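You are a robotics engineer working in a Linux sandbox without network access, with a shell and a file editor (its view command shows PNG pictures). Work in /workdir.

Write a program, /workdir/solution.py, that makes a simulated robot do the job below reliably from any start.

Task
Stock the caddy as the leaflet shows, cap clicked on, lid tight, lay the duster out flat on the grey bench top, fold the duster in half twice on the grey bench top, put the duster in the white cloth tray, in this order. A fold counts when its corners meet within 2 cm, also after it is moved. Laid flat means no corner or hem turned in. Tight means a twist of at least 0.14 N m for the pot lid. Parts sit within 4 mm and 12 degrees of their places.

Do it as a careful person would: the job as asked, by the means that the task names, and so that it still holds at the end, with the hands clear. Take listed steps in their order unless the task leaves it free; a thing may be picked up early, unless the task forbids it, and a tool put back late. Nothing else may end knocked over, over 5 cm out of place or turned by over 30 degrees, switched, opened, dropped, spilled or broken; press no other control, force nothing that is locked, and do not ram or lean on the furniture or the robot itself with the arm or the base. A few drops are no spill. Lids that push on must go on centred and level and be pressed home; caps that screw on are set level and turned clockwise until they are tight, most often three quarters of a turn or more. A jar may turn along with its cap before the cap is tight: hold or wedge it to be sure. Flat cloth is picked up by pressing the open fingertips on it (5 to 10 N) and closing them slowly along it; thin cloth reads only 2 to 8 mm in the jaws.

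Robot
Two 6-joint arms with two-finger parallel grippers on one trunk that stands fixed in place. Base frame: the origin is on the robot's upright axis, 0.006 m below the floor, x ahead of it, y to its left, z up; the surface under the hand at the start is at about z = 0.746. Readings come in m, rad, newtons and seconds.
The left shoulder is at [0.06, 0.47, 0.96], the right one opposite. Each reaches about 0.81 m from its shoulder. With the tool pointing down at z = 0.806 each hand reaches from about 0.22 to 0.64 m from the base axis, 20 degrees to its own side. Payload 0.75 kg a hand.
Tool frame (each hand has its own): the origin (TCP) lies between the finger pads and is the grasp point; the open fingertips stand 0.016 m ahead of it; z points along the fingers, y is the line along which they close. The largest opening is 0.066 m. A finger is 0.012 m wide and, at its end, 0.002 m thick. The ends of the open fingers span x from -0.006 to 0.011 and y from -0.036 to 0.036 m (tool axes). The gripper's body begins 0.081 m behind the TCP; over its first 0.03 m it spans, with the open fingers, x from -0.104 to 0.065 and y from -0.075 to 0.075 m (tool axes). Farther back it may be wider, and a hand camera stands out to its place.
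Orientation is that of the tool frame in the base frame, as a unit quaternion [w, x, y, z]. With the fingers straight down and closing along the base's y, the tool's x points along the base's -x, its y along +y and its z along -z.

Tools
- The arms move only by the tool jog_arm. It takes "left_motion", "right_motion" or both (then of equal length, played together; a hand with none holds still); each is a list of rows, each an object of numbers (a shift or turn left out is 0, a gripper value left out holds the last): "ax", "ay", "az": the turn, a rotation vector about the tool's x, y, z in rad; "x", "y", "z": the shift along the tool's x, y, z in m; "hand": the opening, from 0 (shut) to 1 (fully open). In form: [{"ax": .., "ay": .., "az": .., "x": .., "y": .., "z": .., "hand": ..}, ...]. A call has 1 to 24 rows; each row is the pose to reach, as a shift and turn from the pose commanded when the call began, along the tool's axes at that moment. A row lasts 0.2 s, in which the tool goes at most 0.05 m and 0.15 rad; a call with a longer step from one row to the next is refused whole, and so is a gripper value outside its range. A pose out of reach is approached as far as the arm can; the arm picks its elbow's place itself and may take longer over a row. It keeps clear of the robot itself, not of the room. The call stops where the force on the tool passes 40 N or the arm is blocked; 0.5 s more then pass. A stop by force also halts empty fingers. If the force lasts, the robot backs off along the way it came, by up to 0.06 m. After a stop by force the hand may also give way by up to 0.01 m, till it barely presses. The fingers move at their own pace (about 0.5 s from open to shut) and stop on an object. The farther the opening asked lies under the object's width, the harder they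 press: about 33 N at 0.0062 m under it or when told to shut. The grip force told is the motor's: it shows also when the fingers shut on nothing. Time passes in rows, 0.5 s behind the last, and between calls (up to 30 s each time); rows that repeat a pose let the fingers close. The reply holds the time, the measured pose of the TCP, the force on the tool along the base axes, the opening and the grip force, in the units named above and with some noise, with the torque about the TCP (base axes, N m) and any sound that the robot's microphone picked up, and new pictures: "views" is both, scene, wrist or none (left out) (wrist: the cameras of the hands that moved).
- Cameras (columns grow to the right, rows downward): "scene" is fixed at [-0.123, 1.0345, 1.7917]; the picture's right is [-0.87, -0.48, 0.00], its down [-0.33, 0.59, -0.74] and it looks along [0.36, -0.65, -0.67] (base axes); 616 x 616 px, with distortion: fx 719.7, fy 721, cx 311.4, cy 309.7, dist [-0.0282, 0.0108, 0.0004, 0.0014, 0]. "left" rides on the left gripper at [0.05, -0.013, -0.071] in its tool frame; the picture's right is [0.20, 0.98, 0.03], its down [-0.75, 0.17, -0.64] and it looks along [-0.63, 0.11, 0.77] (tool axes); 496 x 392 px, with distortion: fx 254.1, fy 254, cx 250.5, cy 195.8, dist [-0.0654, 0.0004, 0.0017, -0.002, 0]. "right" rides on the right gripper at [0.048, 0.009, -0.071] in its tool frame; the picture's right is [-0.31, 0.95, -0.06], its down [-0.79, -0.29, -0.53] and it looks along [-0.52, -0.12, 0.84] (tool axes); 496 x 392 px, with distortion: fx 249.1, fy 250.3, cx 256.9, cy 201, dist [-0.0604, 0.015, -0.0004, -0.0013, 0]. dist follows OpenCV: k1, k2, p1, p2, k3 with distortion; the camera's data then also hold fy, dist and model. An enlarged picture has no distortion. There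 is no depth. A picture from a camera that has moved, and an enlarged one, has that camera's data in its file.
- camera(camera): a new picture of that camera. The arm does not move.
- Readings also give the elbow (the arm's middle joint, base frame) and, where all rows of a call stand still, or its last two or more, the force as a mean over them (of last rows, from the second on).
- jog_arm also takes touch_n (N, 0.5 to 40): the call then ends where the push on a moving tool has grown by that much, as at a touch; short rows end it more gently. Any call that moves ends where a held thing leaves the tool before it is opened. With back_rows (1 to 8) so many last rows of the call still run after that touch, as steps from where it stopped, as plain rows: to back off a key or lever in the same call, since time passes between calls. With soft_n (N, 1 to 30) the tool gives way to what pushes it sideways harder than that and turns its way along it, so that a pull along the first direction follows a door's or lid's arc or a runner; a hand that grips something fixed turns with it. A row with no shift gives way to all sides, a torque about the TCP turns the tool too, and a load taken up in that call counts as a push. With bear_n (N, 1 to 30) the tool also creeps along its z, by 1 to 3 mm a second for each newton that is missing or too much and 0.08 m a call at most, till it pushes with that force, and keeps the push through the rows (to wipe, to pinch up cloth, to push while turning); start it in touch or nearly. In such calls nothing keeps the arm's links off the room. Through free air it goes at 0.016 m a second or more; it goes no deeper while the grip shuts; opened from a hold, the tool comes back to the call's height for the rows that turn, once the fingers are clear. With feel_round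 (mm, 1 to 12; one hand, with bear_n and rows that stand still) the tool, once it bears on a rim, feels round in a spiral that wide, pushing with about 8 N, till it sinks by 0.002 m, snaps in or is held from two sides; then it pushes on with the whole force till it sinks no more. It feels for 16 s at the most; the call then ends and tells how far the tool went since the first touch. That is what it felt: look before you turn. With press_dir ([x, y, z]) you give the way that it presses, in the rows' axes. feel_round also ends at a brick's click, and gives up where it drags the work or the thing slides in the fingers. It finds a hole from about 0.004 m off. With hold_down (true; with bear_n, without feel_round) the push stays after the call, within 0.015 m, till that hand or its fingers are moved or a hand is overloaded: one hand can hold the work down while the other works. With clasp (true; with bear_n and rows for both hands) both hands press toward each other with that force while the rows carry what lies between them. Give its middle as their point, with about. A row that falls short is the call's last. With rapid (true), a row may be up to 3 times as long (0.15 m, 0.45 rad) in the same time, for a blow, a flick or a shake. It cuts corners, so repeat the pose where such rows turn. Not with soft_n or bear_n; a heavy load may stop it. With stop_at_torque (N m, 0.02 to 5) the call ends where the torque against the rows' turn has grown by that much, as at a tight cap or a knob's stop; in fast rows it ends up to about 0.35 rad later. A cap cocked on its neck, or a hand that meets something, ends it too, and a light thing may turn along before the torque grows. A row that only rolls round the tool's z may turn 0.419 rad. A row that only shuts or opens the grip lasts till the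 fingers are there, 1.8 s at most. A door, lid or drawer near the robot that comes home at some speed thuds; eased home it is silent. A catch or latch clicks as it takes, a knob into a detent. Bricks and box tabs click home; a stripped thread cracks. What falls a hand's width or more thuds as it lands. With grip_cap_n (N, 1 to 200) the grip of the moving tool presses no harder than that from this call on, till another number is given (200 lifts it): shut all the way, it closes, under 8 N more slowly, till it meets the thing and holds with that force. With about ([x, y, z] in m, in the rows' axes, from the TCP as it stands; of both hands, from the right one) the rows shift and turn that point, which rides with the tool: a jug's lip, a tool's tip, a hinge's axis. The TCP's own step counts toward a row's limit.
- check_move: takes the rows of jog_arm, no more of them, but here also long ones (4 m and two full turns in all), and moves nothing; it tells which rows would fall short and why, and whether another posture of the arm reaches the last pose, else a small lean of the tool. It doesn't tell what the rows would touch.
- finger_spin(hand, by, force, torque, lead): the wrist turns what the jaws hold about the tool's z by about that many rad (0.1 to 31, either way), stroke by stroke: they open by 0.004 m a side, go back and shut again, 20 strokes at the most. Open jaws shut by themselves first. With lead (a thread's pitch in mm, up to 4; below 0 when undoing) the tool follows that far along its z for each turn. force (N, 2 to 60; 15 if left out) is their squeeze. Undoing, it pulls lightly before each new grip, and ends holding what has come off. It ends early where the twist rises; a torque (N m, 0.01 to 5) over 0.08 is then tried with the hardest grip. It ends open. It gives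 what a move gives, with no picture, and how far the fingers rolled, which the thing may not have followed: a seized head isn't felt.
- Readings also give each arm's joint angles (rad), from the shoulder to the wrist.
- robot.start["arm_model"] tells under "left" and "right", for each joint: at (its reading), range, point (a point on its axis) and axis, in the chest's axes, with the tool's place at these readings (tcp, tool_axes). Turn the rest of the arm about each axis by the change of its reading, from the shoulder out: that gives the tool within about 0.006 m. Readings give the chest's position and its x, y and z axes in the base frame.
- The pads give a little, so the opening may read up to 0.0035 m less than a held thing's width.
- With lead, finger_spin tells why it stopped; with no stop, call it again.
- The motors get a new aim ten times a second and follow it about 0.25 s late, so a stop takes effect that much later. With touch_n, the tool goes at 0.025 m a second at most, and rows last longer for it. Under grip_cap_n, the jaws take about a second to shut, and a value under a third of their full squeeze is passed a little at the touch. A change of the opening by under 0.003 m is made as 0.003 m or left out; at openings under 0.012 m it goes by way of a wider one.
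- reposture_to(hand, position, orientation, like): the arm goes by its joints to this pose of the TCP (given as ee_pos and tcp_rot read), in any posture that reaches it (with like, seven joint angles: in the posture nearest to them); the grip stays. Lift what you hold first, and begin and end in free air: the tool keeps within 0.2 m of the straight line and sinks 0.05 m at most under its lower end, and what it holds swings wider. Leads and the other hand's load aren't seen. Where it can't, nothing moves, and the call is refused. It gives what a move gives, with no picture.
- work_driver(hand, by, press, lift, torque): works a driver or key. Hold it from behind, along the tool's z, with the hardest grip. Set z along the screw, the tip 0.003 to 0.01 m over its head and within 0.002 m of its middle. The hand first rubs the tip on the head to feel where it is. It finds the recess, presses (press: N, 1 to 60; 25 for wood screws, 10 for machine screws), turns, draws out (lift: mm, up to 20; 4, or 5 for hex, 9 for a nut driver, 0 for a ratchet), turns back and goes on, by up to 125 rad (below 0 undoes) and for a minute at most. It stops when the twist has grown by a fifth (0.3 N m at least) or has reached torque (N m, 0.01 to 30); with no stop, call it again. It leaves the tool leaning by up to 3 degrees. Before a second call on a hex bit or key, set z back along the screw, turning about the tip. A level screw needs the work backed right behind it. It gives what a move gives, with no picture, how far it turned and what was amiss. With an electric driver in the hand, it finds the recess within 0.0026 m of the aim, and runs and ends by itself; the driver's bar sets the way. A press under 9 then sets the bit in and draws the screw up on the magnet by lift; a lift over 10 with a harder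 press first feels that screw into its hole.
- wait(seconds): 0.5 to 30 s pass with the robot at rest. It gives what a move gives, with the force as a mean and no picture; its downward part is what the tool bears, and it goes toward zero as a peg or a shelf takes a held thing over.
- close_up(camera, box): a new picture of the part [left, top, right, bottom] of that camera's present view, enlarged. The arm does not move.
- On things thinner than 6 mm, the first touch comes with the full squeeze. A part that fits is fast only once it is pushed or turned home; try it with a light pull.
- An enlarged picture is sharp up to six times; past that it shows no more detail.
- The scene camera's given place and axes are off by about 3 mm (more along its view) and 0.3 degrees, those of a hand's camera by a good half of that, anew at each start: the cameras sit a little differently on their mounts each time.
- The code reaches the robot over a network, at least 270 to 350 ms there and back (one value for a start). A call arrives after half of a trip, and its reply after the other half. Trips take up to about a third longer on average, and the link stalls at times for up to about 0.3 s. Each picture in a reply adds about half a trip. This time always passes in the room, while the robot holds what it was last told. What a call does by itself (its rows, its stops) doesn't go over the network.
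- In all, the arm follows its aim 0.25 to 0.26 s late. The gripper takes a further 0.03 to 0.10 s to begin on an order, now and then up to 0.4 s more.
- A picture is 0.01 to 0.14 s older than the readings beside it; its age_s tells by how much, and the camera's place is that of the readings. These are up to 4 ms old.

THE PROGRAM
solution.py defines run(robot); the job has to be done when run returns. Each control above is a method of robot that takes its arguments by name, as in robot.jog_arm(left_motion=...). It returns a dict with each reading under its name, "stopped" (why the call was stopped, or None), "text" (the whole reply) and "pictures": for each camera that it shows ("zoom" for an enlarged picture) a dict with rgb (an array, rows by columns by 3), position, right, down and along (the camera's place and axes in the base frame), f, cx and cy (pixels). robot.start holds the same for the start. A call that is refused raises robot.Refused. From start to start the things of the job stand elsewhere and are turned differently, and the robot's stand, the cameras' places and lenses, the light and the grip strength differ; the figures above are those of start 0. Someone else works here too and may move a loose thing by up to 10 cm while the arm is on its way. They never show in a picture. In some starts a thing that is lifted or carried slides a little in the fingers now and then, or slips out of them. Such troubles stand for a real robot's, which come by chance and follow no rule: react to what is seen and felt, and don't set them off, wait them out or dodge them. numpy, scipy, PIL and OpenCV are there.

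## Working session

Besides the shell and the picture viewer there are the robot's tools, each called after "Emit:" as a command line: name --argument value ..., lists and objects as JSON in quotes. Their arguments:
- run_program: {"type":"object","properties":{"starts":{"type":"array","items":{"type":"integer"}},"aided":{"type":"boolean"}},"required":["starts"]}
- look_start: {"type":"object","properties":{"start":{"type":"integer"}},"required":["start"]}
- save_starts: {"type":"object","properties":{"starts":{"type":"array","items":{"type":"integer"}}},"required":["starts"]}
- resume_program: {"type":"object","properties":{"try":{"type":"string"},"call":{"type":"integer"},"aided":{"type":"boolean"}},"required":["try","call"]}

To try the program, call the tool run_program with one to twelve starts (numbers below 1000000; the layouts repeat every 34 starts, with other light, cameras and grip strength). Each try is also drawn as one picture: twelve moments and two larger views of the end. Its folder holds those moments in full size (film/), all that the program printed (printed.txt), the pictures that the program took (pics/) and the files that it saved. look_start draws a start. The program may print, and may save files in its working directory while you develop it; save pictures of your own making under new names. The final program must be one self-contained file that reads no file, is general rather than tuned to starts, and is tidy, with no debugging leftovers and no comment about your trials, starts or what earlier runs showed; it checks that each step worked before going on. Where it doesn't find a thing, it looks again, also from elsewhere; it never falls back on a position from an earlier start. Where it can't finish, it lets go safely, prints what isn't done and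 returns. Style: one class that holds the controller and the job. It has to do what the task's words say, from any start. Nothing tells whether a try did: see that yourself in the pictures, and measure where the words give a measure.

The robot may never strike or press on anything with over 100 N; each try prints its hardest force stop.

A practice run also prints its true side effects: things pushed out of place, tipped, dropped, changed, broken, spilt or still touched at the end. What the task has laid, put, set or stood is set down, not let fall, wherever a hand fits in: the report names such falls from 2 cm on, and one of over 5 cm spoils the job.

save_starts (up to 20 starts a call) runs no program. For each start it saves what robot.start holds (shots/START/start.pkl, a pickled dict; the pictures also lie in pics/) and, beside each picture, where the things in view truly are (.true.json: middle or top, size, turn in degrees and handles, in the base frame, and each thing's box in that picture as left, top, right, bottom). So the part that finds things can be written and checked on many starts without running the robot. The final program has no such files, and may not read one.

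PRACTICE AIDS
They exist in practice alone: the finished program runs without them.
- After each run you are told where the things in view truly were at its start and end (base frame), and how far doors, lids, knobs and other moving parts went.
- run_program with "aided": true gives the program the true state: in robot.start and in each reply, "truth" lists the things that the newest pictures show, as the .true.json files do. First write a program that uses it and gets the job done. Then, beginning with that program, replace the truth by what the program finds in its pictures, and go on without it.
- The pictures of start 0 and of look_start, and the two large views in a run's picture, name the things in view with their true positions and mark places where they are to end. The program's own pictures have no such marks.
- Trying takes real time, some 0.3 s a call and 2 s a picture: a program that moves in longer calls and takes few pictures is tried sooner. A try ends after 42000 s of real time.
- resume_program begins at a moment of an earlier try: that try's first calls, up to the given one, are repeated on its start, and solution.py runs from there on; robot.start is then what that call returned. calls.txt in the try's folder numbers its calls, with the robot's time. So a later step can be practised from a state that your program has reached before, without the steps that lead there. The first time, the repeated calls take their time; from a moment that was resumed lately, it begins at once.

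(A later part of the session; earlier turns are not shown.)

```bash
cd /workdir && cat src/10_head.py src/30_control.py
```

```text
"""Stock the mould care caddy, then spread, fold and put away the duster.

All lengths are in metres and all poses are 4 x 4 matrices.  The work frame is
the base frame as the scene camera sees it; both arms are calibrated into it by
looking at the caddy, whose shape is known.
"""
import functools
import itertools

import cv2
import numpy as np
from scipy import ndimage
from scipy.optimize import least_squares

EX, EY, UP = np.eye(3)
HANDS = ("left", "right")
OTHER = {"left": "right", "right": "left"}

# The arms.  The left one counts its three rolling joints the other way round.
SENSE = {"left": -1.0, "right": 1.0}
SHOULDER = {"left": np.array([0.06, 0.47, 0.96]), "right": np.array([0.06, -0.47, 0.96])}
UPPER_ARM, FOREARM, HAND_LENGTH, ELBOW_SET = 0.30586, 0.3, 0.19975, 0.19595
JOINTS = [0, 1, 3, 4, 5, 6]
JOINT_LOW = np.array([-2.2, -1.2, 0.5, -2.85, 0.22, -2.85])
JOINT_HIGH = np.array([2.2, 1.14, 2.72, 2.85, 2.0, 2.85])
JOINT_SPARE = np.array([0.5, 0.075, 0.15, 0.18, 0.15, 0.18])
FRICTION_LAG = np.array([0.0025, 0.012, 0.0075, 0.005, 0.004, 0.0035])
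GRAVITY_LAG = np.array([0.0, 0.01, 0.008, 0.0, 0.003, 0.0])
STIFFNESS = np.array([150.0, 265.0, 227.0, 78.0, 37.0, 10.0])
PLATFORM_EDGE, PLATFORM_TOP = 0.172, 0.885
OPENING = 0.066
TIP = 0.016
TIPS = np.array([0.003, 0.0, TIP])
PADS = np.array([0.003, 0.0, 0.01])

# The things.  Each has its origin in the middle of its foot and z along its axis.
BENCH_HEIGHT = 0.74
BENCH_SIZE = (1.18, 0.68)
TRAY_SIZE = (0.24, 0.19, 0.025)
DUSTER_SIZE = np.array([0.272, 0.354, 0.0])
HEM_INSET = 0.03
REST_SIZE = (0.08, 0.13, 0.012)
REST_PLATE, REST_RAIL, RAIL_AT = (0.08, 0.13, 0.004), (0.008, 0.13, 0.012), 0.028
LEAFLET_WIDTH = 0.42
LEAFLET_RISE = np.array([0.0, 0.146, 0.267])
CADDY_SIZE = (0.19, 0.096, 0.03)
BOXES = {"caddy": CADDY_SIZE, "tray": TRAY_SIZE, "rest": REST_SIZE, "duster": (0.19, 0.19, 0.055)}
HOLES = {"pot": (0.058, 0.018, 0.023), "oil": (-0.005, 0.018, 0.01485),
         "can": (-0.064, 0.018, 0.01835), "stone": (0.058, -0.031, 0.00935),
         "rod": (-0.005, -0.031, 0.00785), "brush": (-0.064, -0.031, 0.00835)}
RADIUS = {"can": 0.0175, "oil": 0.014, "pot": 0.022, "cap": 0.0175, "lid": 0.0235,
          "brush": 0.007, "rod": 0.006, "stone": 0.006}
HEIGHT = {"can": 0.101, "oil": 0.1, "pot": 0.052, "cap": 0.027, "lid": 0.0125,
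          "brush": 0.112, "rod": 0.11, "stone": 0.1}
GRIP_AT = {"can": 0.064, "oil": 0.046, "pot": 0.037, "cap": 0.014, "lid": 0.009,
           "brush": 0.072, "rod": 0.086, "stone": 0.078}
TOW_AT = {"can": 0.054, "lid": 0.006}
LOW_GRIP_AT = {"brush": 0.038, "rod": 0.048, "stone": 0.042}
# The parts in the leaflet's order: their hole, and the heights of their foot when it
# is home, when it meets the rim and when it is clear of what it goes into or onto.
SEATS = {"can": ("can", 0.007, 0.03, 0.03), "oil": ("oil", 0.007, 0.03, 0.03),
         "pot": ("pot", 0.007, 0.03, 0.03), "cap": ("can", 0.087, 0.094, 0.108),
         "lid": ("pot", 0.0535, 0.059, 0.059), "brush": ("brush", 0.007, 0.03, 0.03),
         "rod": ("rod", 0.007, 0.03, 0.03), "stone": ("stone", 0.007, 0.03, 0.03)}
STANDING = ("leaflet", "duster", "tray", "rest", "lid", "cap", "can", "oil", "pot")
LEANS = (0.0, 0.2, -0.2, 0.35, -0.4, 0.5, 0.65, 0.8, 0.95)
# Coloured bands: radius, from, to, colour, whether the lower and the upper face have it too.
BANDS = {"can": [(0.0176, 0.025, 0.074, "green", False, False), (0.005, 0.101, 0.101, "any", False, True)],
         "oil": [(0.014, 0.001, 0.058, "orange", True, True)],
         "pot": [(0.017, 0.052, 0.052, "yellow", False, True)],
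         "cap": [(0.0175, 0.0, 0.0265, "green", True, True)],
         "lid": [(0.0235, 0.0, 0.012, "red", True, True)]}
# The bars: number of sides, length of the sided part, its colour.
BARS = {"brush": (8, 0.08, "red"), "rod": (6, 0.11, "brass"), "stone": (4, 0.1, "slate")}
BRISTLES = [(0.0062, 0.086, 0.112, "brass", False, True)]
# Colours after white balance: hue and its tolerance in degrees, least saturation.
HUES = {"blue": (216, 26, 0.28), "green": (136, 32, 0.2), "red": (1, 22, 0.33),
        "orange": (28, 19, 0.38), "yellow": (42, 21, 0.3), "wood": (34, 24, 0.2), "brass": (42, 21, 0.56),
        "cloth": (38, 30, 0.3)}
LOOK_ALIKES = (("can", "cap"), ("oil", "pot", "rest", "rod"), ("pot", "duster"), ("lid", "brush"))


# ---------------------------------------------------------------- geometry

def unit(v):
    v = np.asarray(v, float)
    return v / (np.linalg.norm(v, axis=-1, keepdims=True) + 1e-12)


def length(v):
    return np.linalg.norm(v, axis=-1)


def flat(v):
    return np.asarray(v) * [1.0, 1.0, 0.0]


def bearing(v):
    return np.arctan2(v[1], v[0])


def heading(angle):
    return np.stack([np.cos(angle), np.sin(angle), np.zeros_like(angle, float)], -1)


def wrap(angle):
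    return (angle + np.pi) % (2 * np.pi) - np.pi


def ramp(value, start, end):
    return np.clip((value - start) / (end - start), 0.0, 1.0)


def turn(vector):
    return cv2.Rodrigues(np.array(vector, float))[0]


def turn_vector(rotation):
    axis = (rotation - rotation.T)[[2, 0, 1], [1, 2, 0]] / 2
    cosine = (np.trace(rotation) - 1) / 2
    if cosine < -0.9:
        return cv2.Rodrigues(np.array(rotation))[0].ravel()
    return unit(axis) * np.arctan2(length(axis), cosine) if length(axis) > 1e-4 else axis


def about_z(angle):
    c, s = np.cos(angle), np.sin(angle)
    return np.array([[c, -s, 0.0], [s, c, 0.0], [0.0, 0.0, 1.0]])


def about_y(angle):
    c, s = np.cos(angle), np.sin(angle)
    return np.array([[c, 0.0, s], [0.0, 1.0, 0.0], [-s, 0.0, c]])


def swing(start, end):
    """The shortest rotation that takes one direction to another."""
    axis = np.cross(unit(start), unit(end))
    return turn(unit(axis) * np.arctan2(length(axis), unit(start) @ unit(end)))


def pose(rotation, place):
    result = np.eye(4)
    result[:3, :3], result[:3, 3] = rotation, place
    return result


def inverse(frame):
    return pose(frame[:3, :3].T, -frame[:3, 3] @ frame[:3, :3])


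def carry(frame, points):
    return np.asarray(points) @ frame[:3, :3].T + frame[:3, 3]


def shifted(frame, by):
    return pose(frame[:3, :3], frame[:3, 3] + by)


def hinge(rotation, pivot):
    return pose(rotation, pivot - rotation @ pivot)


def nudge(six):
    return pose(turn(six[:3]), six[3:6])


def six_of(frame):
    return np.r_[turn_vector(frame[:3, :3]), frame[:3, 3]]


def between(start, end, part):
    return start @ nudge(part * six_of(inverse(start) @ end))


def pointing_down(yaw, lean=0.0, toward=None):
    """A tool orientation: the camera faces along yaw, the fingers lean toward a bearing."""
    side = np.cross(heading(yaw if toward is None else toward), UP)
    return turn(lean * side) @ about_z(yaw) @ np.diag([-1.0, 1.0, -1.0])


def box_corners(size):
    """The corners of a box that stands on the origin, the upper four first, clockwise."""
    signs = [(1, 1), (1, -1), (-1, -1), (-1, 1)]
    return np.array([[x / 2, y / 2, z] for z in (1, 0) for x, y in signs]) * size


def segment_gap(points, start, end):
    along = end - start
    part = np.clip(((points - start) * along).sum(-1) / ((along ** 2).sum(-1) + 1e-12), 0, 1)
    return length(points - start - part[..., None] * along)


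def arm_frames(hand, q):
    """The elbow's place and the tool's pose at these joint angles."""
    sense = SENSE[hand]
    waist = about_z(sense * q[0])
    forearm = waist @ about_y(q[1] + q[2])
    tool = forearm @ about_z(sense * q[3]) @ about_y(q[4]) @ about_z(sense * q[5])
    elbow = SHOULDER[hand] + UPPER_ARM * waist @ about_y(q[1] + ELBOW_SET)[:, 2]
    return elbow, pose(tool, elbow + FOREARM * forearm[:, 2] + HAND_LENGTH * tool[:, 2])


def forward(hand, q):
    return arm_frames(hand, q)[1]


def backward(hand, tool):
    """Joint angles for a tool pose, elbow up; out of reach the arm comes out straight."""
    sense = SENSE[hand]
    wrist = tool[:3, 3] - HAND_LENGTH * tool[:3, 2] - SHOULDER[hand]
    cosine = (wrist @ wrist - UPPER_ARM ** 2 - FOREARM ** 2) / (2 * UPPER_ARM * FOREARM)
    bend = np.arccos(min(max(cosine, -1.0), 1.0))
    rise = (np.arctan2(np.hypot(wrist[0], wrist[1]), wrist[2])
            - np.arctan2(FOREARM * np.sin(bend), UPPER_ARM + FOREARM * np.cos(bend)))
    rest = (about_z(bearing(wrist)) @ about_y(rise + bend)).T @ tool[:3, :3]
    return np.array([sense * bearing(wrist), rise - ELBOW_SET, bend + ELBOW_SET,
                     sense * bearing(rest[:, 2]), np.arccos(min(max(rest[2, 2], -1.0), 1.0)),
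                     sense * np.arctan2(rest[2, 1], -rest[2, 0])])


def joint_rates(hand, q, point=(0.0, 0.0, 0.0)):
    """How the tool turns, and a point that rides with it moves, with each joint."""
    here = forward(hand, q)
    moved = [forward(hand, q + 1e-5 * step) for step in np.eye(6)]
    return np.array([np.r_[turn_vector(tool[:3, :3] @ here[:3, :3].T), carry(tool, point) - carry(here, point)]
                     for tool in moved]).T / 1e-5


def joint_room(q):
    """How far a posture stays inside the range that the arm works well in."""
    return min((q - JOINT_LOW).min(), (JOINT_HIGH - q).min())


@functools.lru_cache(maxsize=None)
def hand_points(width):
    """Points on the hand's surface, in tool axes, at this opening."""
    sections = np.array([(-0.06, -0.026, 0.027, 0.007, 0.028), (-0.04, -0.026, 0.027, 0.007, 0.026),
                         (-0.02, -0.017, 0.016, 0.004, 0.019), (-0.003, -0.009, 0.012, 0.0, 0.01),
                         (0.007, -0.005, 0.01, 0.0, 0.005), (TIP, 0.0, 0.007, 0.0, 0.002)])
    half = []
    for z in np.arange(TIP, -0.06, -0.0065):
        back, front, inner, outer = (np.interp(z, sections[:, 0], column) for column in sections.T[1:])
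        half += [(x, width / 2 + outer, z) for x in np.linspace(back, front, int((front - back) / 0.008) + 2)]
        half += [(x, width / 2 + y, z) for x in (back, front) for y in (inner, (inner + outer) / 2)]
    half += itertools.product((-0.022, 0.0, 0.022), (0.0, 0.025, 0.05, 0.076), (-0.073, -0.098))
    half += itertools.product((0.045, 0.064), (0.0, 0.027), (-0.072, -0.09))
    half += [(x, y, z) for y in (0.0, 0.025) for x, z in
             [(-0.04, -0.086), (-0.07, -0.112), (-0.09, -0.103), (-0.106, -0.096), (-0.116, -0.118),
              (-0.075, -0.137), (-0.035, -0.17), (0.03, -0.17)]]
    return np.vstack([half, np.array(half) * [1, -1, 1]])


def grip_of(along, lean, ahead=0.0):
    """The pose in the tool's frame of a thing that is held so far from its foot, at this lean."""
    rotation = about_y(lean) @ np.diag([-1.0, 1.0, -1.0])
    return pose(rotation, PADS + ahead * UP - along * rotation[:, 2])


def body_points(name):
    """Points on the surface of a round thing."""
    ring = RADIUS[name] * heading(np.arange(8) * np.pi / 4)
    return np.vstack([ring + part * HEIGHT[name] * UP for part in (0.0, 0.25, 0.5, 0.75, 1.0)])


def distance_to(name, frame, points):
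    """How far points are from a thing; below zero inside it."""
    x, y, z = carry(inverse(frame), points).T
    if name in RADIUS:
        radius = RADIUS[name] + 0.001 * (name in BARS)
        if name == "oil":
            radius = np.interp(z, (0.06, 0.072, 0.081, 0.084), (radius, 0.009, 0.009, 0.005))
        gaps = [np.hypot(x, y) - radius, z - HEIGHT[name], -z]
    elif name == "leaflet":
        slope = unit(LEAFLET_RISE)
        gaps = [np.abs(x) - LEAFLET_WIDTH / 2, z * slope[1] - y * slope[2] - 0.005, z - LEAFLET_RISE[2]]
    else:
        size = BOXES[name]
        gaps = [np.abs(x) - size[0] / 2, np.abs(y) - size[1] / 2, z - size[2]]
        if name == "rest":
            gaps[2] = np.clip(np.abs(np.abs(x) - RAIL_AT) - REST_RAIL[0] / 2, gaps[2], z - REST_PLATE[2])
    return np.linalg.norm(np.maximum(gaps, 0), axis=0) + np.minimum(np.max(gaps, 0), 0)

class Job:
    """The controller of both arms and the job that they do."""

    def __init__(self, robot):
        self.robot = robot
        self.now = dict(robot.start)
        pictures = robot.start["pictures"]
        self.wide = dict(pictures)
        self.grey = {kind: np.full(3, 155.0) for kind in itertools.product(pictures, (False, True))}
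        self.scene_frame = camera_pose(pictures["scene"])
        self.q = {hand: self.read_joints(hand) for hand in HANDS}
        self.aim = {hand: self.q[hand] - GRAVITY_LAG for hand in HANDS}
        self.going = {hand: np.zeros(6) for hand in HANDS}
        self.sag = {hand: GRAVITY_LAG for hand in HANDS}
        self.stand = {hand: np.eye(4) for hand in HANDS}
        self.zero = {hand: np.zeros(6) for hand in HANDS}
        self.mount = {hand: inverse(self.tool(hand)) @ camera_pose(pictures[hand]) for hand in HANDS}
        self.told_mount = dict(self.mount)
        self.level = BENCH_HEIGHT
        self.bench = None
        self.place = {}
        self.seated = []
        self.held = {hand: None for hand in HANDS}
        self.lost = {}
        self.mishaps = 0
        self.lid_turn = 0.0
        self.stocker = "left"
        self.site = None
        self.crease = None

    # ------------------------------------------------------------ readings

    def call(self, control, **arguments):
        reply = getattr(self.robot, control)(**arguments)
        self.now.update(reply)
        for hand in HANDS:
            if hand + "_ee_pos" in reply:
                self.q[hand] = self.read_joints(hand)
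        return reply

    def read_joints(self, hand):
        """The joint readings, sharpened by the tool's position, which is told more finely."""
        q = np.array(self.now[hand + "_joint angles"])[JOINTS]
        rates = joint_rates(hand, q)[3:]
        miss = np.array(self.now[hand + "_ee_pos"]) - forward(hand, q)[:3, 3]
        return q + rates.T @ np.linalg.solve(rates @ rates.T + 0.1 * np.eye(3), miss)

    @staticmethod
    def sharpen(hand, q, tool):
        """The joint readings near q that give this reading of the tool's pose."""
        weights = np.repeat([0.3, 1.0], 3)
        here = inverse(forward(hand, q))
        rates = np.array([six_of(here @ forward(hand, q + 1e-5 * step)) for step in np.eye(6)]) * weights / 1e-5
        return q + np.linalg.solve(rates @ rates.T + 1e-4 * np.eye(6), rates @ (six_of(here @ tool) * weights))

    def tool(self, hand, q=None):
        """Where the tool truly is, now or at these joint readings."""
        return self.stand[hand] @ forward(hand, (self.q[hand] if q is None else q) + self.zero[hand])

    def posture(self, hand, tool):
        """The joint readings at which the tool truly has this pose."""
        return backward(hand, inverse(self.stand[hand]) @ tool) - self.zero[hand]

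    def width(self, hand):
        return self.now[hand + "_grip_width"]

    def force(self, hand):
        return np.array(self.now[hand + "_wrist_force"])

    # ------------------------------------------------------------ motion

    def lead(self, hand, path):
        """Aims that run ahead of a joint path by what gravity and friction will hold each joint back."""
        anchor, aims = self.q[hand], []
        for q in path:
            moved = ((q - anchor) * self.going[hand] > 0) | (np.abs(q - anchor) > 0.35 * FRICTION_LAG)
            self.going[hand] = np.where(moved, np.sign(q - anchor), self.going[hand])
            anchor = np.where(moved, q, anchor)
            aims.append(q - self.sag[hand] + self.going[hand] * FRICTION_LAG)
        return np.array(aims)

    def strain(self, hand, q, force):
        """How far the aims must lie beyond a posture for the fingers to push straight down."""
        return -force * joint_rates(hand, q + self.zero[hand], PADS)[5] / STIFFNESS

    def play(self, aims, widths=None, **options):
        """Send joint aims for one or both arms as rows; gives the last reply."""
        aims = {hand: np.clip(path, JOINT_LOW - JOINT_SPARE, JOINT_HIGH + JOINT_SPARE) for hand, path in aims.items()}
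        count = max(len(path) for path in aims.values())
        frames = {hand: [forward(hand, q) for q in [self.aim[hand], *path] + [path[-1]] * (count - len(path))]
                  for hand, path in aims.items()}
        rows = {hand: [] for hand in aims}
        for i in range(count):
            steps = [six_of(inverse(path[i]) @ path[i + 1]) for path in frames.values()]
            pieces = int(max(max(length(step[:3]) / 0.148, length(step[3:]) / 0.049) for step in steps)) + 1
            for hand, path in frames.items():
                opening = (widths or {}).get(hand)
                opening = opening if opening is None else np.broadcast_to(opening, count)[i]
                rows[hand] += [(between(path[i], path[i + 1], (k + 1) / pieces), opening) for k in range(pieces)]
        origin = {hand: path[0] for hand, path in frames.items()}
        total = len(next(iter(rows.values())))
        for chunk in np.array_split(np.arange(total), -(-total // 24)):
            motions = {}
            for hand in aims:
                motions[hand + "_motion"] = [self.row(inverse(origin[hand]) @ rows[hand][i][0], rows[hand][i][1])
                                             for i in chunk]
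                origin[hand] = rows[hand][chunk[-1]][0]
            reply = self.call("jog_arm", **motions, **options)
            reply["whole"] = not reply["stopped"] and "out of reach" not in reply["text"]
            if not reply["whole"]:
                break
        for hand, path in aims.items():
            self.aim[hand] = np.array(path[-1])
            if not reply["whole"]:
                self.aim[hand], self.sag[hand], self.going[hand] = self.q[hand], GRAVITY_LAG, np.zeros(6)
        return reply

    @staticmethod
    def row(step, opening=None):
        row = dict(zip(("ax", "ay", "az", "x", "y", "z"), map(float, six_of(step))))
        if opening is not None:
            row["hand"] = float(np.clip(opening / OPENING, 0, 1))
        return row

    def follow(self, paths, widths=None, touching=False):
        """Move one or both arms along joint paths; in free air, learn how far they sag."""
        if any(q[1] > JOINT_HIGH[1] + 0.1 or q[2] < JOINT_LOW[2] - 0.2 for path in paths.values() for q in path):
            raise RuntimeError("a way leads out of reach")
        reply = self.play({hand: self.lead(hand, path) for hand, path in paths.items()}, widths)
        if reply["stopped"]:
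            raise RuntimeError(reply["stopped"])
        if reply["whole"] and not touching:
            for hand in paths:
                sag = self.q[hand] - self.aim[hand] + self.going[hand] * FRICTION_LAG
                self.sag[hand] = sag - 0.5 * np.clip(sag - self.sag[hand], -0.005, 0.005)
                if (np.abs(sag - GRAVITY_LAG) > 0.025 + 2 * GRAVITY_LAG).any():
                    self.note('RESYNC', hand, sag * 1000)  #D
                    self.aim[hand], self.sag[hand] = self.aim[hand] + sag - GRAVITY_LAG, GRAVITY_LAG

    @staticmethod
    def eased(rows):
        """The parts of a way that its rows reach, with a soft start and end."""
        steps = np.r_[0.5, np.ones(max(0, int(np.ceil(rows - 1.25)))), 0.55, 0.2]
        return np.cumsum(steps) / steps.sum()

    def joint_path(self, hand, start, end, step=0.045):
        frames = [forward(hand, q) for q in np.linspace(start, end, 7)]
        moves = np.array([six_of(inverse(a) @ b) for a, b in zip(frames, frames[1:])])
        rows = max(6 * length(moves[:, :3]).max() / 0.14, 6 * length(moves[:, 3:]).max() / step,
                   np.abs(end - start).max() / 0.25)
        return [start + part * (end - start) for part in self.eased(rows)]

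    def straight_path(self, hand, start, end, step=0.02):
        move = six_of(inverse(start) @ end)
        rows = max(length(move[:3]) / 0.12, length(move[3:]) / step)
        return [self.posture(hand, between(start, end, part)) for part in self.eased(rows)]

    def slide(self, hand, goal, step=0.02, width=None, touching=False):
        self.follow({hand: self.straight_path(hand, self.tool(hand), goal, step)}, {hand: width}, touching)

    def approach(self, hand, goal, gaps, way=-UP):
        """Near a pose by stages, so that the arm learns its lag without turning back."""
        for gap in gaps:
            self.slide(hand, shifted(goal, -gap * way), 0.012)
            miss = goal[:3, 3] - gap * way - self.tool(hand)[:3, 3]
            if length(miss) > 0.018 or (miss @ way > 0.005 and -self.force(hand) @ way > 8):
                raise RuntimeError("something is in the hand's way")

    def set_jaws(self, hand, width):
        return self.play({hand: [self.aim[hand]]}, {hand: width})

    def stir(self, hand, radius):
        """Swing the fingertips once round by the wrist alone."""
        tool = forward(hand, self.aim[hand])
        wrist = carry(tool, -HAND_LENGTH * UP)
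        swings = radius / (HAND_LENGTH + 0.03) * heading(np.arange(10) * 0.7 + 900 * radius)
        self.play({hand: [backward(hand, hinge(turn(way), wrist) @ tool) for way in swings] + [self.aim[hand]]})

    def push(self, hand, force):
        """Push straight down for a moment; gives what was heard."""
        aim, strain = self.aim[hand], self.strain(hand, self.q[hand], force)
        parts = np.r_[np.linspace(0, 1, int(force / 3) + 2)[1:], 1, 1, 0.5, 0]
        return self.play({hand: aim + np.outer(parts, strain)})["text"]
```

```bash
cd /workdir && cat tmp/w4.py; echo ------; cat dev/harness.py; echo -----; cat tmp/y3.py; echo ----; cat src/90_job.py; echo; cat tmp/g.sh
```

```text
STATE='/workdir/runs/062_start17/state_488_fold1.pkl'
def track(self, rim, frame):
    local = carry(inverse(frame), rim) + 0.002 * UP
    behind = local[:, 0] < -0.02
    edges = [(local[behind], unit(np.roll(local, -3, 0) - np.roll(local, 3, 0))[behind], "cloth")]
    view = self.look("scene", carry(frame, 1.3 * local))
    moved = fit_pose([view], lambda eye: edges, frame, [0, 0, 0.02, 0.008, 0.008, 0], (0.016, 0.01, 0.006))[0]
    self.draw(view, lambda eye: edges, moved, 'cloth'); self.note('cloth moved', six_of(inverse(frame) @ moved)[2:5] * 1000, self.own())
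    return moved
def smooth(self, corner, outward):
    stances = self.either_stance(corner - V.get("a", 0.054) * outward, outward, [pose(np.eye(3), 0.025 * outward)])
    ways, widths = dict.fromkeys(stances, outward), np.r_[0, np.linspace(0, V.get("W", 0.044), 8)]
    self.hover_over(self.raised(stances, 0.07, ways, -0.018), 0.0)
    self.sweep([self.raised(stances, V.get("h", 0.014), ways, -0.018)], 0.015)
    self.sweep([self.raised(stances, V.get("h", 0.014), ways, -0.002), self.raised(stances, 0.006)], 0.008)
    stances=self.raised(stances,.004)
    self.stroke(stances, widths, 3.0, ways);self.snap('opened', corner)
    self.stroke(stances, widths[::-1], V.get("f2", 6.0), ways);self.snap('shut', corner)
    self.stroke(stances, widths, 3.0, ways)
    self.sweep([self.raised(stances, 0.08, ways, widths[-1] / 2)], touching=False)
def experiment(j):
    V.update(next_variant())
    rim=j.see_duster()
    j.swivel(rim,j.frame_of(rim,EY),pose(about_z(-.04),[.425,.0,j.level]));j.mark('turned')
    rim=j.see_duster();F=j.frame_of(rim,EX);box=rim_box(rim);R=F[:3,:3]
    C=lambda sx,sy: box[((box-F[:3,3])@R@[sx,sy,0]).argmax()]
    # crease fin
    out=-R[:,1];fin=V.get('fin',.022)
    r=j.stance('right',C(1,-1)-.02*R[:,0]-fin*out,out,[pose(np.eye(3),.017*out)])[1]
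    r=j.take_aim({'right':r},rim);j.pinch(r,fin+.01,5.,{'right':out});j.snap('fin',C(1,-1));j.look('right');j.note(' SNAP ')
    lean=np.arccos(-r['right'][2,2]);r0=swing(r['right'][:3,2],-UP)@r['right'][:3,:3]
    def Rr(t): return turn((.7+.4*np.sin(np.pi*t))*np.cross(UP,out))@turn(-(1-t)*.3*R[:,1])@about_z(np.pi*t)@r0
    rs=pose(Rr(0),r['right'][:3,3]+.006*UP);j.sweep([{'right':rs}])
    o,o2=R@unit([1,1,0]),R@unit([-1,1,0]);w=V['w'];sp=C(1,1)-R@[.008,.005,0]-w*o
    l=j.stance('left',sp,o,[pose(np.eye(3),w/2*o)])[1]
    j.follow({'left':j.route('left',j.posture('left',j.within_reach('left',l[:3,:3],l[:3,3]-.08*l[:3,2]+.02*UP)))},{'left':w})
    j.pinch({'left':l},w,V['f'],{'left':1.1*o});j.snap('pinched',C(1,1));j.look('left');j.note(' SNAP ')
    M=track(j,rim,F)@inverse(F);M=np.eye(4)
    le=pose(turn(.3*np.cross(UP,o2))@about_z(-np.pi/2)@swing(l[:3,2],-UP)@l[:3,:3],C(-1,1)-R@[-.008,.005,0]-w*o2+.012*UP)
    re=C(-1,-1)+.02*R[:,0]-fin*out+.014*UP
    def arc(a):
        t=(1-np.cos(a))/2;up=.09*np.sin(a)*UP
        return {'left':shifted(between(l,le,t),up),'right':pose(Rr(a/np.pi),rs[:3,3]+t*(re-rs[:3,3])+up)}
    A=np.linspace(.25,np.pi,12)
    j.sweep([arc(a) for a in A[:6]],.014);j.snap('mid',F[:3,3],(.3,.2,.1))
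    j.sweep([arc(a) for a in A[6:]],.014);j.snap('down',F[:3,3]-.1*EX,(.2,.2,.02))
    j.play({h:[j.aim[h]]*3 for h in HANDS},dict.fromkeys(HANDS,.02));ends=arc(np.pi);ways={'left':o2,'right':out}
    j.sweep([j.raised(ends,.004,ways,.03),j.raised(ends,.07,ways,.04)],.012,touching=False)
    j.place['duster']=shifted(F,-.09*EX);box=rim_box(j.see_duster());c=box[(box@o2).argmax()];j.snap('ear',c);j.mark('ear')
    smooth(j,c,o2)
    j.see_duster();j.snap('end',j.place['duster'][:3,3],(.2,.2,.02));j.mark('fold2')
------
import pickle, time, os, traceback
np.set_printoptions(suppress=True, linewidth=220, precision=2)
TRUE = dict(caddy='care caddy', can='spray can', pot='grease pot', oil='oil bottle', brush='wire brush', rod='brass rod', stone='polishing stone', cap='can cap', lid='pot lid', duster='duster', tray='white cloth tray', rest='tool rest', bench='grey bench top', leaflet='leaflet')
V = {}
class Dev(Job):
    def __init__(self, robot, state=None):
        self.log = []; self.n = 0; self.truth = {t['name']: t for t in robot.start.get('truth', [])}; self.t0 = time.time()
        if state is None: Job.__init__(self, robot)
        else:
            self.__dict__.update(pickle.load(open(state, 'rb'))); self.robot = robot; self.now.update(robot.start); self.__dict__.setdefault('going', {h: np.zeros(6) for h in HANDS}); self.__dict__.setdefault('lost', {}); self.stocker = 'left'; self.__dict__.setdefault('mishaps', 0); self.__dict__.setdefault('lid_turn', 0); self.__dict__.setdefault('caddy_home', self.place['caddy']); self.grey = {(c, z): self.grey.get((c, z), self.grey.get(c)).copy() for c in self.wide for z in (False, True)}
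    def call(self, control, **k):
        t = time.time(); aim = {h: self.aim[h].copy() for h in HANDS}
        r = Job.call(self, control, **k); self.n += 1
        self.truth.update({t['name']: t for t in r.get('truth', [])})
        e = dict(n=self.n, control=control, args=k, reply={a: b for a, b in r.items() if a != 'pictures'}, real=time.time() - t, aim=aim, tool={h: self.tool(h) for h in HANDS}, q=dict(self.q))
        if 'camera' in k: e['frame'] = self.camera_frame(k['camera']); e['grey'] = self.grey[k['camera'], control == 'close_up'].copy()
        self.log.append(e)
        extra = [l for l in r['text'].split('\n') if not l.startswith(('time', 'left_', 'right_', 'chest', 'left joints', 'right joints', 'stops so far', 'stopped in')) and 'stops so far' not in l and 'of its own' not in l and l.strip() not in ('', 'taken')]
        if extra or r['stopped']: self.note('   >>', control, r['stopped'], '|', ' / '.join(extra))
        return r
    def note(self, *a):
        with open('notes.txt', 'a') as f: print(f"[{self.n} {self.now.get('time')}]", *[round(float(x), 4) if isinstance(x, (float, np.floating)) else x for x in a], file=f)
    def mark(self, name):
        d = {k: v for k, v in self.__dict__.items() if k not in ('robot', 'log', 't0')}; d['now'] = {k: v for k, v in self.now.items() if k != 'pictures'}
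        pickle.dump(d, open(f'state_{self.n}_{name}.pkl', 'wb')); self.note('MARK', name, 'real', round(time.time() - self.t0), 'cpu', round(time.process_time()))
    def true(self, name):
        t = self.truth.get(TRUE[name]) or self.truth.get('cloth tray' if name == 'tray' else '')
        return t
    def adopt_truth(self, names=('can','pot','oil','cap','lid','tray','rest','leaflet')):
        c = self.true('caddy'); self.off = self.place['caddy'][:3, 3] - (np.array(c['centre']) - [0, 0, .015])
        for n in names:
            t = self.truth.get('cloth tray') if n == 'tray' else self.true(n)
            if t is None: continue
            p = np.array(t['centre']) + self.off; p[2] = self.level; R = about_z(np.radians(t.get('yaw', 0)))
            if n == 'leaflet': p = p - R @ [0, .085, 0]
            self.place[n] = pose(R, p)
    def to_true(self):
        c = self.caddy0; return pose(about_z(np.radians(c[0]['yaw'])), np.array(c[0]['centre']) - [0, 0, .015]) @ inverse(c[1])
    def miss(self, name, frame):
        if not hasattr(self, 'caddy0'): self.caddy0 = (self.true('caddy'), self.place['caddy'])
        t = self.truth.get('cloth tray') if name == 'tray' else self.true(name)
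        if not t or not self.caddy0[0]: return ''
        c = np.array(t['centre']); mine = carry(self.to_true(), self.extent(name, frame).mean(0))
        return 'vs truth', ((mine - c) * 1000).round(1).tolist(), t.get('yaw'), t.get('tilt')
    def draw(self, view, outline, frame, tag):
        im = (view['image'] * 150).clip(0, 255).astype(np.uint8)[..., ::-1].copy()
        for o, f in zip(*((outline, frame) if isinstance(outline, list) else ([outline], [frame]))):
            for e in o(carry(inverse(f), view['eye'])):
                for p in project(view, carry(f, e[0])): cv2.circle(im, tuple(int(v) for v in np.clip(p, -9, 9999) + .5), 1, (255, 0, 255), -1)
        cv2.imwrite(f'fit_{self.n:03d}_{len(os.listdir(".")):03d}_{tag}.jpg', im)
    def cloth_note(self, view, rim, tag='cloth'):
        d = self.true('duster'); c = np.r_[(rim.min(0) + rim.max(0))[:2] / 2, self.level]; H = .26; cell = .0013
        g = level_grid(c, H, cell)[::-1, ::-1].transpose(1, 0, 2); im = (sample(view['image'], project(view, g)) * 150).clip(0, 255).astype(np.uint8)[..., ::-1].copy()
        P = lambda p: (int((H - p[1] + c[1]) / cell + .5), int((H - p[0] + c[0]) / cell + .5))
        for p in rim[::4]: im[min(P(p)[1], len(im) - 1), min(P(p)[0], len(im) - 1)] = (255, 0, 255)
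        for t, b, a, s in rim_corners(rim): cv2.putText(im, f'{s:.1f}', P(t - .012 * (a + b)), 0, .35, (255, 255, 255))
        box = rim_box(rim); own = []
        if d:
            own = carry(inverse(self.to_true()), np.array(d['own_corners']))
            for i, p in enumerate(own): cv2.circle(im, P(p), 2, (255, 0, 0), -1); cv2.putText(im, str(i), P(p), 0, .4, (255, 0, 0))
            own = ((own - self.level * UP) * 1000).round().astype(int).tolist()
        cv2.putText(im, f'{os.getcwd()[-11:]} {self.n} {d and d.get("lies_open")}', (3, 14), 0, .45, (255, 255, 255))
        cv2.imwrite(f'fit_{self.n:03d}_{tag}.jpg', im)
        self.note(tag, 'area', round(ring_area(rim) / .0972, 3), 'sides', (length(np.roll(box, -1, 0) - box) * 1000).round(), 'dent', round(1000 * length(even_ring(box)[:, None] - rim).min(1).max()), '|', d and (d.get('lies_open'), round(1000 * (d['top_z'] - self.caddy0[0]['centre'][2] + .015))), own, own and d['lies_open'] < .6 and ('GAP', [int(length(np.array(own[a]) - own[b])) for a, b in ((0, 3), (1, 2), (0, 1), (2, 3), (0, 2), (1, 3))]) or '')
    def own(self):
        d = self.true('duster')
        return d and ((carry(inverse(self.to_true()), np.array(d['own_corners'])) - self.level * UP) * 1000).round().astype(int).tolist()
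    def snap(self, tag, p, s=(.11, .11, .04)):
        if V.get('snap', 1): self.look('scene', p + box_corners(s)); self.note('   SNAP', tag, self.own(), [self.width(h) for h in HANDS], [int((self.tips(h)[2, 3] - self.level) * 1e3) for h in HANDS])
    def done(self): pickle.dump(self.log, open('log.pkl', 'wb'))
def find_state(robot):
    import glob
    if not robot.start.get('time'): return None
    best = []
    for f in glob.glob('/workdir/runs/*/state_*.pkl'):
        if not any(k in f for k in globals().get('MARKS', ('stocked',))): continue
        now = pickle.load(open(f, 'rb'))['now']
        best.append((abs(now['time'] - robot.start['time']) * .002 + sum(length(np.array(now[h + '_ee_pos']) - robot.start[h + '_ee_pos']) for h in HANDS), -os.path.getmtime(f), f))
    open('notes.txt', 'a').write(f'STATE {min(best)}\n')
    return min(best)[2]
def run(robot):
    job = Dev(robot, globals().get('STATE') or find_state(robot))
    try: experiment(job)
    except Exception: job.note(traceback.format_exc()); print(traceback.format_exc()[-600:])
    finally: job.done()
def next_variant():
    L = open('/workdir/tmp/queue.txt').read().strip().split('\n'); open('/workdir/tmp/queue.txt', 'w').write('\n'.join(L[1:] + L[:1]))
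    open('notes.txt', 'a').write('VARIANT ' + L[0] + '\n'); return eval('dict(' + L[0] + ')')
def at_call(j, run, n):
    j.n = n
    for h in HANDS: j.q[h] = j.read_joints(h)
    j.aim = [e for e in pickle.load(open(f'/workdir/runs/{run}/log.pkl', 'rb')) if e['n'] == n + 1][0]['aim']
-----
def experiment(j):
    if not j.seated:
        j.achieve(j.prepare,tries=3);j.mark('cal')
        for n in SEATS:
            j.achieve(j.stock,n,tries=6)
            if n=='lid': j.achieve(j.tighten_lid,tries=2);j.mark('tight')
        j.park(j.caddy_corners());j.mark('stocked')
    j.achieve(j.find_tray,tries=2);j.achieve(j.clear_site,tries=2);j.mark('site')
    j.achieve(j.spread_duster,tries=3);j.mark('flat')
    j.achieve(j.fold_lengthwise,tries=2);j.mark('fold1');j.achieve(j.fold_across,tries=2);j.mark('fold2');j.achieve(j.put_away,tries=2);j.mark('end')
----

    # ------------------------------------------------------------ the job

    def recover(self):
        """After a mishap: note what the hands have lost, and raise them."""
        self.call("wait", seconds=1.0)
        laden = {hand: self.tips(hand) for hand in HANDS if self.site is not None and self.holds_cloth(hand)}
        if laden:
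            self.sweep([{hand: shifted(tips, min(0.0, self.level + 0.03 - tips[2, 3]) * UP) for hand, tips in laden.items()}])
        for hand in HANDS:
            if self.held[hand] and not self.holds(hand, self.held[hand][0]):
                self.lost[self.held[hand][0]] = flat(self.load_pose(hand)[:3, 3]) + self.level * UP
                self.held[hand] = None
            if not self.held[hand]:
                self.set_jaws(hand, self.width(hand) + 0.012)
            tool = self.tool(hand)
            tips = carry(tool, TIPS)
            if tips[2] < self.level + 0.15:
                self.slide(hand, self.within_reach(hand, tool[:3, :3], flat(tips) + (self.level + 0.17) * UP))
        if "caddy" in self.lost:
            self.refind_caddy()
            del self.lost["caddy"]

    def achieve(self, step, *arguments, tries=8):
        """Do a step, again if something goes wrong."""
        for self.mishaps in range(tries):
            try:
                if self.mishaps:
                    self.recover()
                return step(*arguments)
            except (RuntimeError, self.robot.Refused) as error:
                self.note('FAILED', step.__name__, arguments, error)  #D
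                trouble = error
        raise RuntimeError(trouble)

    def prepare(self):
        """Find the things and calibrate the arms."""
        self.find_caddy()
        self.find_bench()
        self.survey(STANDING, self.bench[:3, 3], 1)
        for hand in (OTHER[self.stocker], self.stocker):
            self.travel(OTHER[hand], self.resting_posture(OTHER[hand], away_from=self.caddy_corners() + 0.2 * UP))
            if not self.calibrate(hand):
                raise RuntimeError(f"the {hand} hand's camera doesn't see the caddy")
        if self.refind_caddy() > 0.004:
            raise RuntimeError("the caddy was moved")
        missing = [name for name in STANDING if name not in self.place]
        if missing:
            self.survey(missing, self.place["caddy"][:3, 3] / 2 + self.bench[:3, 3] / 2 - 0.1 * EX, 8)

    def locate(self, name):
        """Find a thing whose place is not known."""
        near = self.lost.get(name, self.bench[:3, 3])
        if name in BARS:
            if name not in self.lost and "rest" not in self.place:
                self.locate("rest")
            near = self.lost.pop(name, None)
            self.find_bars([bar for bar in BARS if bar not in self.seated],
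                           self.place["rest"][:3, 3] if near is None else near)
        else:
            self.survey([name], near)
        if name not in self.place:
            raise RuntimeError(f"the {name} was not found")

    def stock(self, name):
        hand, helper = self.stocker, OTHER[self.stocker]
        for _ in range(8):
            if name in self.seated:
                return self.check_seat(hand, name)
            if self.held[hand]:
                self.fit_in(hand)
            elif self.held[helper]:
                (self.hand_over if name in BARS else self.put_aside)(helper)
            elif name in self.place:
                (self.fetch_bar if name in BARS else self.fetch)(name)
            else:
                self.locate(name)
        raise RuntimeError(f"the {name} is not in its place")

#!/bin/bash
# g.sh RUN... : notes and SNAP pictures
A=""; for r in "$@"; do d=$(basename runs/${r}*); grep -v 'MARK\| aim ' runs/$d/notes.txt | cut -c1-220; N=$(grep ' SNAP \| cloth ' runs/$d/notes.txt | tail -n +2 | sed 's/^\[\([0-9]*\) [0-9.]*\] cloth.*/f\1/; s/^\[\([0-9]*\).*/\1/' | tr '\n' ','); A="$A $d:${N%,}"; done; python tmp/show.py ${C:-4} ${W:-400} $A
```

```bash
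cd /workdir && cat src/35_plan.py; python dev/show.py ease; cat tmp/standard_fold.txt | head -120
```

```text
    # ------------------------------------------------------------ keeping clear

    def clearance(self, hand, q, width=OPENING, skip=(), load=None):
        """How near an arm and its load come to the robot's platform, the bench and the things on it."""
        tool = self.tool(hand, q)
        points = carry(tool, hand_points(width))
        told = np.vstack([points, carry(forward(hand, q), hand_points(width))])
        platform = np.maximum(told[:, 0] - PLATFORM_EDGE, told[:, 2] - PLATFORM_TOP).min()
        load = load or self.held[hand]
        if load:
            points = np.vstack([points, carry(tool @ load[1], body_points(load[0]))])
            skip = (*skip, load[0])
        forearm = self.arm_spine(hand, q)[8:14]
        girth = np.r_[np.zeros(len(points)), np.full(len(forearm), 0.04)]
        points = np.vstack([points, forearm[:, :3]])
        gaps = [distance_to(name, frame, points) for name, frame in self.place.items() if name not in skip]
        if "bench" not in skip:
            gaps.append(points[:, 2] - self.level)
        return min((np.min(gaps, 0) - girth).min(), platform)

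    def arm_gap(self, postures):
        left, right = (self.arm_spine(hand, postures[hand]) for hand in HANDS)
        return (length(left[:, None, :3] - right[:, :3]) - left[:, 3:] - right[:, 3]).min()

    def route(self, hand, goal):
        """A joint path to a posture: straight if that is clear, else by way of raised ones."""
        start = self.q[hand]
        wanted = min(0.04, 0.8 * self.clearance(hand, start), 0.8 * self.clearance(hand, goal))

        def raised(q, height, drawn):
            tool = self.tool(hand, q)
            back = unit(flat(SHOULDER[hand] - tool[:3, 3])) * drawn
            lifted = shifted(tool, max(0.0, self.level + height - tool[2, 3]) * UP + back)
            return np.clip(self.posture(hand, lifted), JOINT_LOW, JOINT_HIGH)

        detours = [[]] + [[raised(start, height, 0.0), raised((start + goal) / 2, height, drawn),
                           raised(goal, height, 0.0)] for drawn in (0.0, 0.12) for height in (0.2, 0.28, 0.36)]
        options = []
        for detour in detours:
            stops = [start, *detour, goal]
            path = [q for a, b in zip(stops, stops[1:]) if np.abs(a - b).max() > 0.003
                    for q in self.joint_path(hand, a, b)] or [goal]
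            options.append((min(self.clearance(hand, q) for q in path), path))
            if options[-1][0] >= wanted:
                break
        return max(options, key=lambda option: option[0])[1]

    def make_room(self, hand, postures, watch=None):
        """Take the other arm away if it is near these postures or hides the points to watch."""
        other = OTHER[hand]
        near = min(self.arm_gap({hand: q, other: self.q[other]}) for q in postures) < 0.04
        if near or (watch is not None and self.hidden(other, self.q[other], watch) > 0):
            spines = np.vstack([self.arm_spine(hand, q)[:, :3] for q in postures])
            self.follow({other: self.route(other, self.resting_posture(other, watch, spines))})

    def travel(self, hand, goal, width=None):
        path = self.route(hand, goal)
        self.make_room(hand, path)
        self.follow({hand: path}, {hand: width})

    def park(self, points, right=None):
        """Take both arms out of the scene camera's way to some points; the right one may be told where to."""
        goals = {hand: self.resting_posture(hand, points) for hand in HANDS}
        if right is not None and not self.hidden("right", right, points):
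            goals["right"] = right
        paths = {hand: self.route(hand, q) for hand, q in goals.items() if np.abs(q - self.q[hand]).max() > 0.05}
        if paths:
            self.follow(paths, {hand: OPENING for hand in paths if not self.held[hand]})

    def within_reach(self, hand, rotation, tips, level_jaws=False):
        """The pose with the fingertips at a place, leaned outward as far as the arm needs it."""
        tool = pose(rotation, tips - rotation @ TIPS)
        axis = np.cross(unit(flat(tips - SHOULDER[hand])), UP)
        if level_jaws:
            axis = rotation[:, 1] * np.sign(rotation[:, 1] @ axis)

        def strained(lean):
            q = self.posture(hand, hinge(turn(axis * lean), tips) @ tool)
            return q[1] > JOINT_HIGH[1] - 0.02 or q[2] < 0.68 or q[4] > 1.85

        lean = 0.0
        if strained(lean):
            for step in 0.6 * 0.5 ** np.arange(9):
                lean += step * strained(lean + step)
        return hinge(turn(axis * lean), tips) @ tool
    def ease(self, hand, tool, width, skip, load=None, rises=(0.02, 0.045, 0.075), least=0.0005):
        """How good a pose is that is reached from above: the more, the better; None if it won't do."""
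        q = self.posture(hand, tool)
        if joint_room(q) < -0.07 or carry(tool, hand_points(width))[:, 2].min() < self.level - 0.003:
            return None
        way = [q] + [self.posture(hand, shifted(tool, rise * UP)) for rise in rises]
        room = min(map(joint_room, way))
        gap = min(self.clearance(hand, p, width, (*skip, "bench", "duster"), load) for p in way)
        if gap < least or room < -0.07 or np.abs(way[-1] - q).max() > 0.8:
            return None
        return (min(gap, 0.015) * 50 + min(room, 0.2) + 15 * min(room, 0.0) - 0.08 * (abs(q[3]) + abs(q[5]))
                - 2 * max(0.0, 0.95 - q[2]))
    def shove(self, rim, frame, goal):
        """Slide and turn the duster on the bench, so that a frame on it comes to a goal."""
        move = goal @ inverse(frame)
        stances = self.either_stance(frame[:3, 3], frame[:3, 0], [between(frame, goal, 0.5) @ inverse(frame), move])
        self.take_aim(stances, rim)
        self.place["duster"] = goal
        self.rub(stances, move, OPENING, V.get("fs", 5.0))

    def track(self, rim, frame):
        """Where a frame on the duster has got to, by the part of the rim behind it."""
        local = carry(inverse(frame), rim) + 0.002 * UP
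        behind = local[:, 0] < -0.02
        edges = [(local[behind], unit(np.roll(local, -3, 0) - np.roll(local, 3, 0))[behind], "cloth")]
        view = self.look("scene", carry(frame, 1.3 * local))
        moved = fit_pose([view], lambda eye: edges, frame, [0, 0, 0.03, 0.012, 0.012, 0], (0.03, 0.02, 0.012, 0.006))[0]
        self.draw(view, lambda eye: edges, moved, 'cloth'); self.note('cloth moved', six_of(inverse(frame) @ moved)[2:5] * 1000, self.own())  #D
        return moved

    def smooth(self, corner, outward):
        """Lay a corner flat that stands up after a fold: stroke it outward, bend it back and stroke it again."""
        stances = self.either_stance(corner - V.get("a", 0.058) * outward, outward, [pose(np.eye(3), 0.025 * outward)])
        ways, widths = dict.fromkeys(stances, outward), np.r_[0, np.linspace(0, V.get("W", 0.046), 8)]
        self.hover_over(self.raised(stances, 0.0, ways, -0.018), 0.07, 0.0)
        self.sweep([self.raised(stances, V.get("h", 0.011), ways, -0.018)], 0.015)
        self.sweep([self.raised(stances, V.get("h", 0.011), ways, -0.002), self.raised(stances, 0.002)], 0.008)
        self.stroke(stances, widths, 3.0, ways)
        self.snap('opened', corner)  #D
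        self.stroke(stances, widths[::-1], V.get("f2", 6.0), ways)
        self.snap('shut', corner)  #D
        self.stroke(stances, widths, 3.0, ways)
        self.sweep([self.raised(stances, 0.08, ways, widths[-1] / 2)], touching=False)

    def fold(self, rim, thickness):
        """Take the duster by its far corners and lay them on its near ones."""
        frame = self.frame_of(rim, self.site[:3, 0])
        box, starts, corners, ways = carry(inverse(frame), rim_box(rim)), {}, {}, {}
        for hand in HANDS:
            outward, ways[hand] = (unit([side, -SENSE[hand], 0]) for side in (1, -1))
            corners[hand] = [box[(box @ way).argmax()] for way in (outward, ways[hand])]
            spot, goal = corners[hand][0] - V.get("d", 0.034) * outward, corners[hand][1] - 0.05 * ways[hand]
            move = frame @ shifted(hinge(about_z(SENSE[hand] * np.pi / 2), spot), goal - spot) @ inverse(frame)
            starts[hand] = self.stance(hand, carry(frame, spot), frame[:3, :3] @ outward, [move], frame)
        if not all(starts.values()):
            raise RuntimeError("the duster is out of reach")
        starts = self.take_aim({hand: stance[1] for hand, stance in starts.items()}, rim)
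        self.pinch(starts, V.get("w", 0.044), V.get("f", 8.0), thickness=thickness)
        frame, ends = self.track(rim, frame), {}
        for hand, (far, near) in corners.items():
            self.snap('pinched', self.tips(hand)[:3, 3])  #D
            inset = np.sqrt(2) * (far - carry(inverse(frame), self.tips(hand)[:3, 3]))[0]
            self.note('inset', hand, inset)  #D
            corners[hand], ways[hand] = carry(frame, near), frame[:3, :3] @ ways[hand]
            ends[hand] = pose(turn(0.3 * np.cross(UP, ways[hand])) @ about_z(SENSE[hand] * np.pi / 2) @ starts[hand][:3, :3],
                              corners[hand] - np.clip(inset, 0.02, 0.08) * ways[hand] + V.get("z", 0.008) * UP)
        self.sweep([{hand: shifted(between(starts[hand], ends[hand], (1 - np.cos(angle)) / 2), 0.27 * np.ptp(box[:, 0]) * np.sin(angle) * UP)
                     for hand in HANDS} for angle in np.linspace(0.3, np.pi, 10)], 0.014)
        self.check_hold(HANDS)
        self.snap('down', corners['left'])  #D
        self.play({hand: [self.aim[hand]] * 3 for hand in HANDS}, dict.fromkeys(HANDS, V.get("open", 0.016)))
        self.sweep([self.raised(ends, 0.004, ways, 0.03), self.raised(ends, 0.07, ways, 0.03)], 0.012, touching=False)
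        self.place["duster"] = shifted(frame, -np.ptp(box[:, 0]) / 4 * frame[:3, 0])
        for hand in HANDS:
            box = rim_box(self.see_duster())
            self.snap('ear', corners[hand])  #D
            self.smooth(box[(box @ ways[hand]).argmax()], ways[hand])
```

```bash
cd /workdir && ls runs | tail -12 && C=4 W=400 tmp/g.sh 064 | tail -30
```

```text
054_start17
055_start17
056_start17
057_start17
058_start17
059_start17
060_start17
061_start17
062_start17
063_start17
064_start17
065_start17
VARIANT slant=.7,w=.042,fh=7.,ia=.008,ib=.005,inset=.036
[492 950.3] cloth area 0.493 sides [356. 135. 358. 134.] dent 4 | (0.51, 17) [[369, 167, 4], [357, -185, 6], [347, -186, 0], [360, 169, 1]] ('GAP', [9, 11, 352, 355, 353, 354])
[504 981.1] cloth area 0.495 sides [355. 137. 356. 134.] dent 3 | (0.51, 16) [[597, 133, 5], [255, 51, 6], [251, 59, 0], [596, 142, 1]] ('GAP', [9, 10, 351, 354, 353, 352])
[512 999.0] pinch left 0.042 7.0 0.0023 [-0.1 -1.5  4. ] [-2.79 -3.77  6.33] [303.05  37.  ] lean 0.7
[512 999.0] pinch right 0.042 7.0 0.0059 [4.7 5.7 9.6] [0.52 3.73 6.78] [319.77 -34.6 ] lean 0.7
[513 999.0]    SNAP pinched [[594, 134, 5], [292, 30, 8], [289, 47, 0], [594, 142, 1]] [0.0023, 0.0059] [6, 6]
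[517 1008.3]    span 0.0933 [ 7.4 -8.3  0.6] [ 4.7  7.9 -0.4]
[518 1008.3]    SNAP hanging [[446, 102, 70], [449, 40, 382], [441, 60, 369], [451, 87, 53]] [0.0023, 0.0017] [378, 377]
[521 1018.7] cloth hem [0.34] [293.14  43.04 383.35 -58.74] [[314, 73, 0], [539, 37, 90], [531, 56, 79], [274, 60, 0]]
[521 1018.7] Traceback (most recent call last):
  File "solution.py", line 2505, in run
    try: experiment(job)
         ~~~~~~~~~~^^^^^
  File "solution.py", line 2521, in experiment
    j.fold(j.see_duster(),np.array([.354,.136,0]),pose(np.eye(3),[.29,0,j.level]))
    ~~~~~~^^^^^^^^^^^^^^^^^^^^^^^^^^^^^^^^^^^^^^^^^^^^^^^^^^^^^^^^^^^^^^^^^^^^^^^^
  File "solution.py", line 2302, in fold
    self.lay_hem(site, span, [(0.66 * drop, 0.11, 1), (0.1, 0.1, 1), (0.06, 0.08, 0.85, 0.18)])
    ~~~~~~~~~~~~^^^^^^^^^^^^^^^^^^^^^^^^^^^^^^^^^^^^^^^^^^^^^^^^^^^^^^^^^^^^^^^^^^^^^^^^^^^^^^^
  File "solution.py", line 2221, in lay_hem
    self.sweep([self.hem_poses(site, span, *stop) for stop in stops], 0.016)
    ~~~~~~~~~~^^^^^^^^^^^^^^^^^^^^^^^^^^^^^^^^^^^^^^^^^^^^^^^^^^^^^^^^^^^^^^
  File "solution.py", line 2012, in sweep
    self.follow(paths, widths, touching)
    ~~~~~~~~~~~^^^^^^^^^^^^^^^^^^^^^^^^^
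  File "solution.py", line 844, in follow
    raise RuntimeError("a way leads out of reach")
RuntimeError: a way leads out of reach
```

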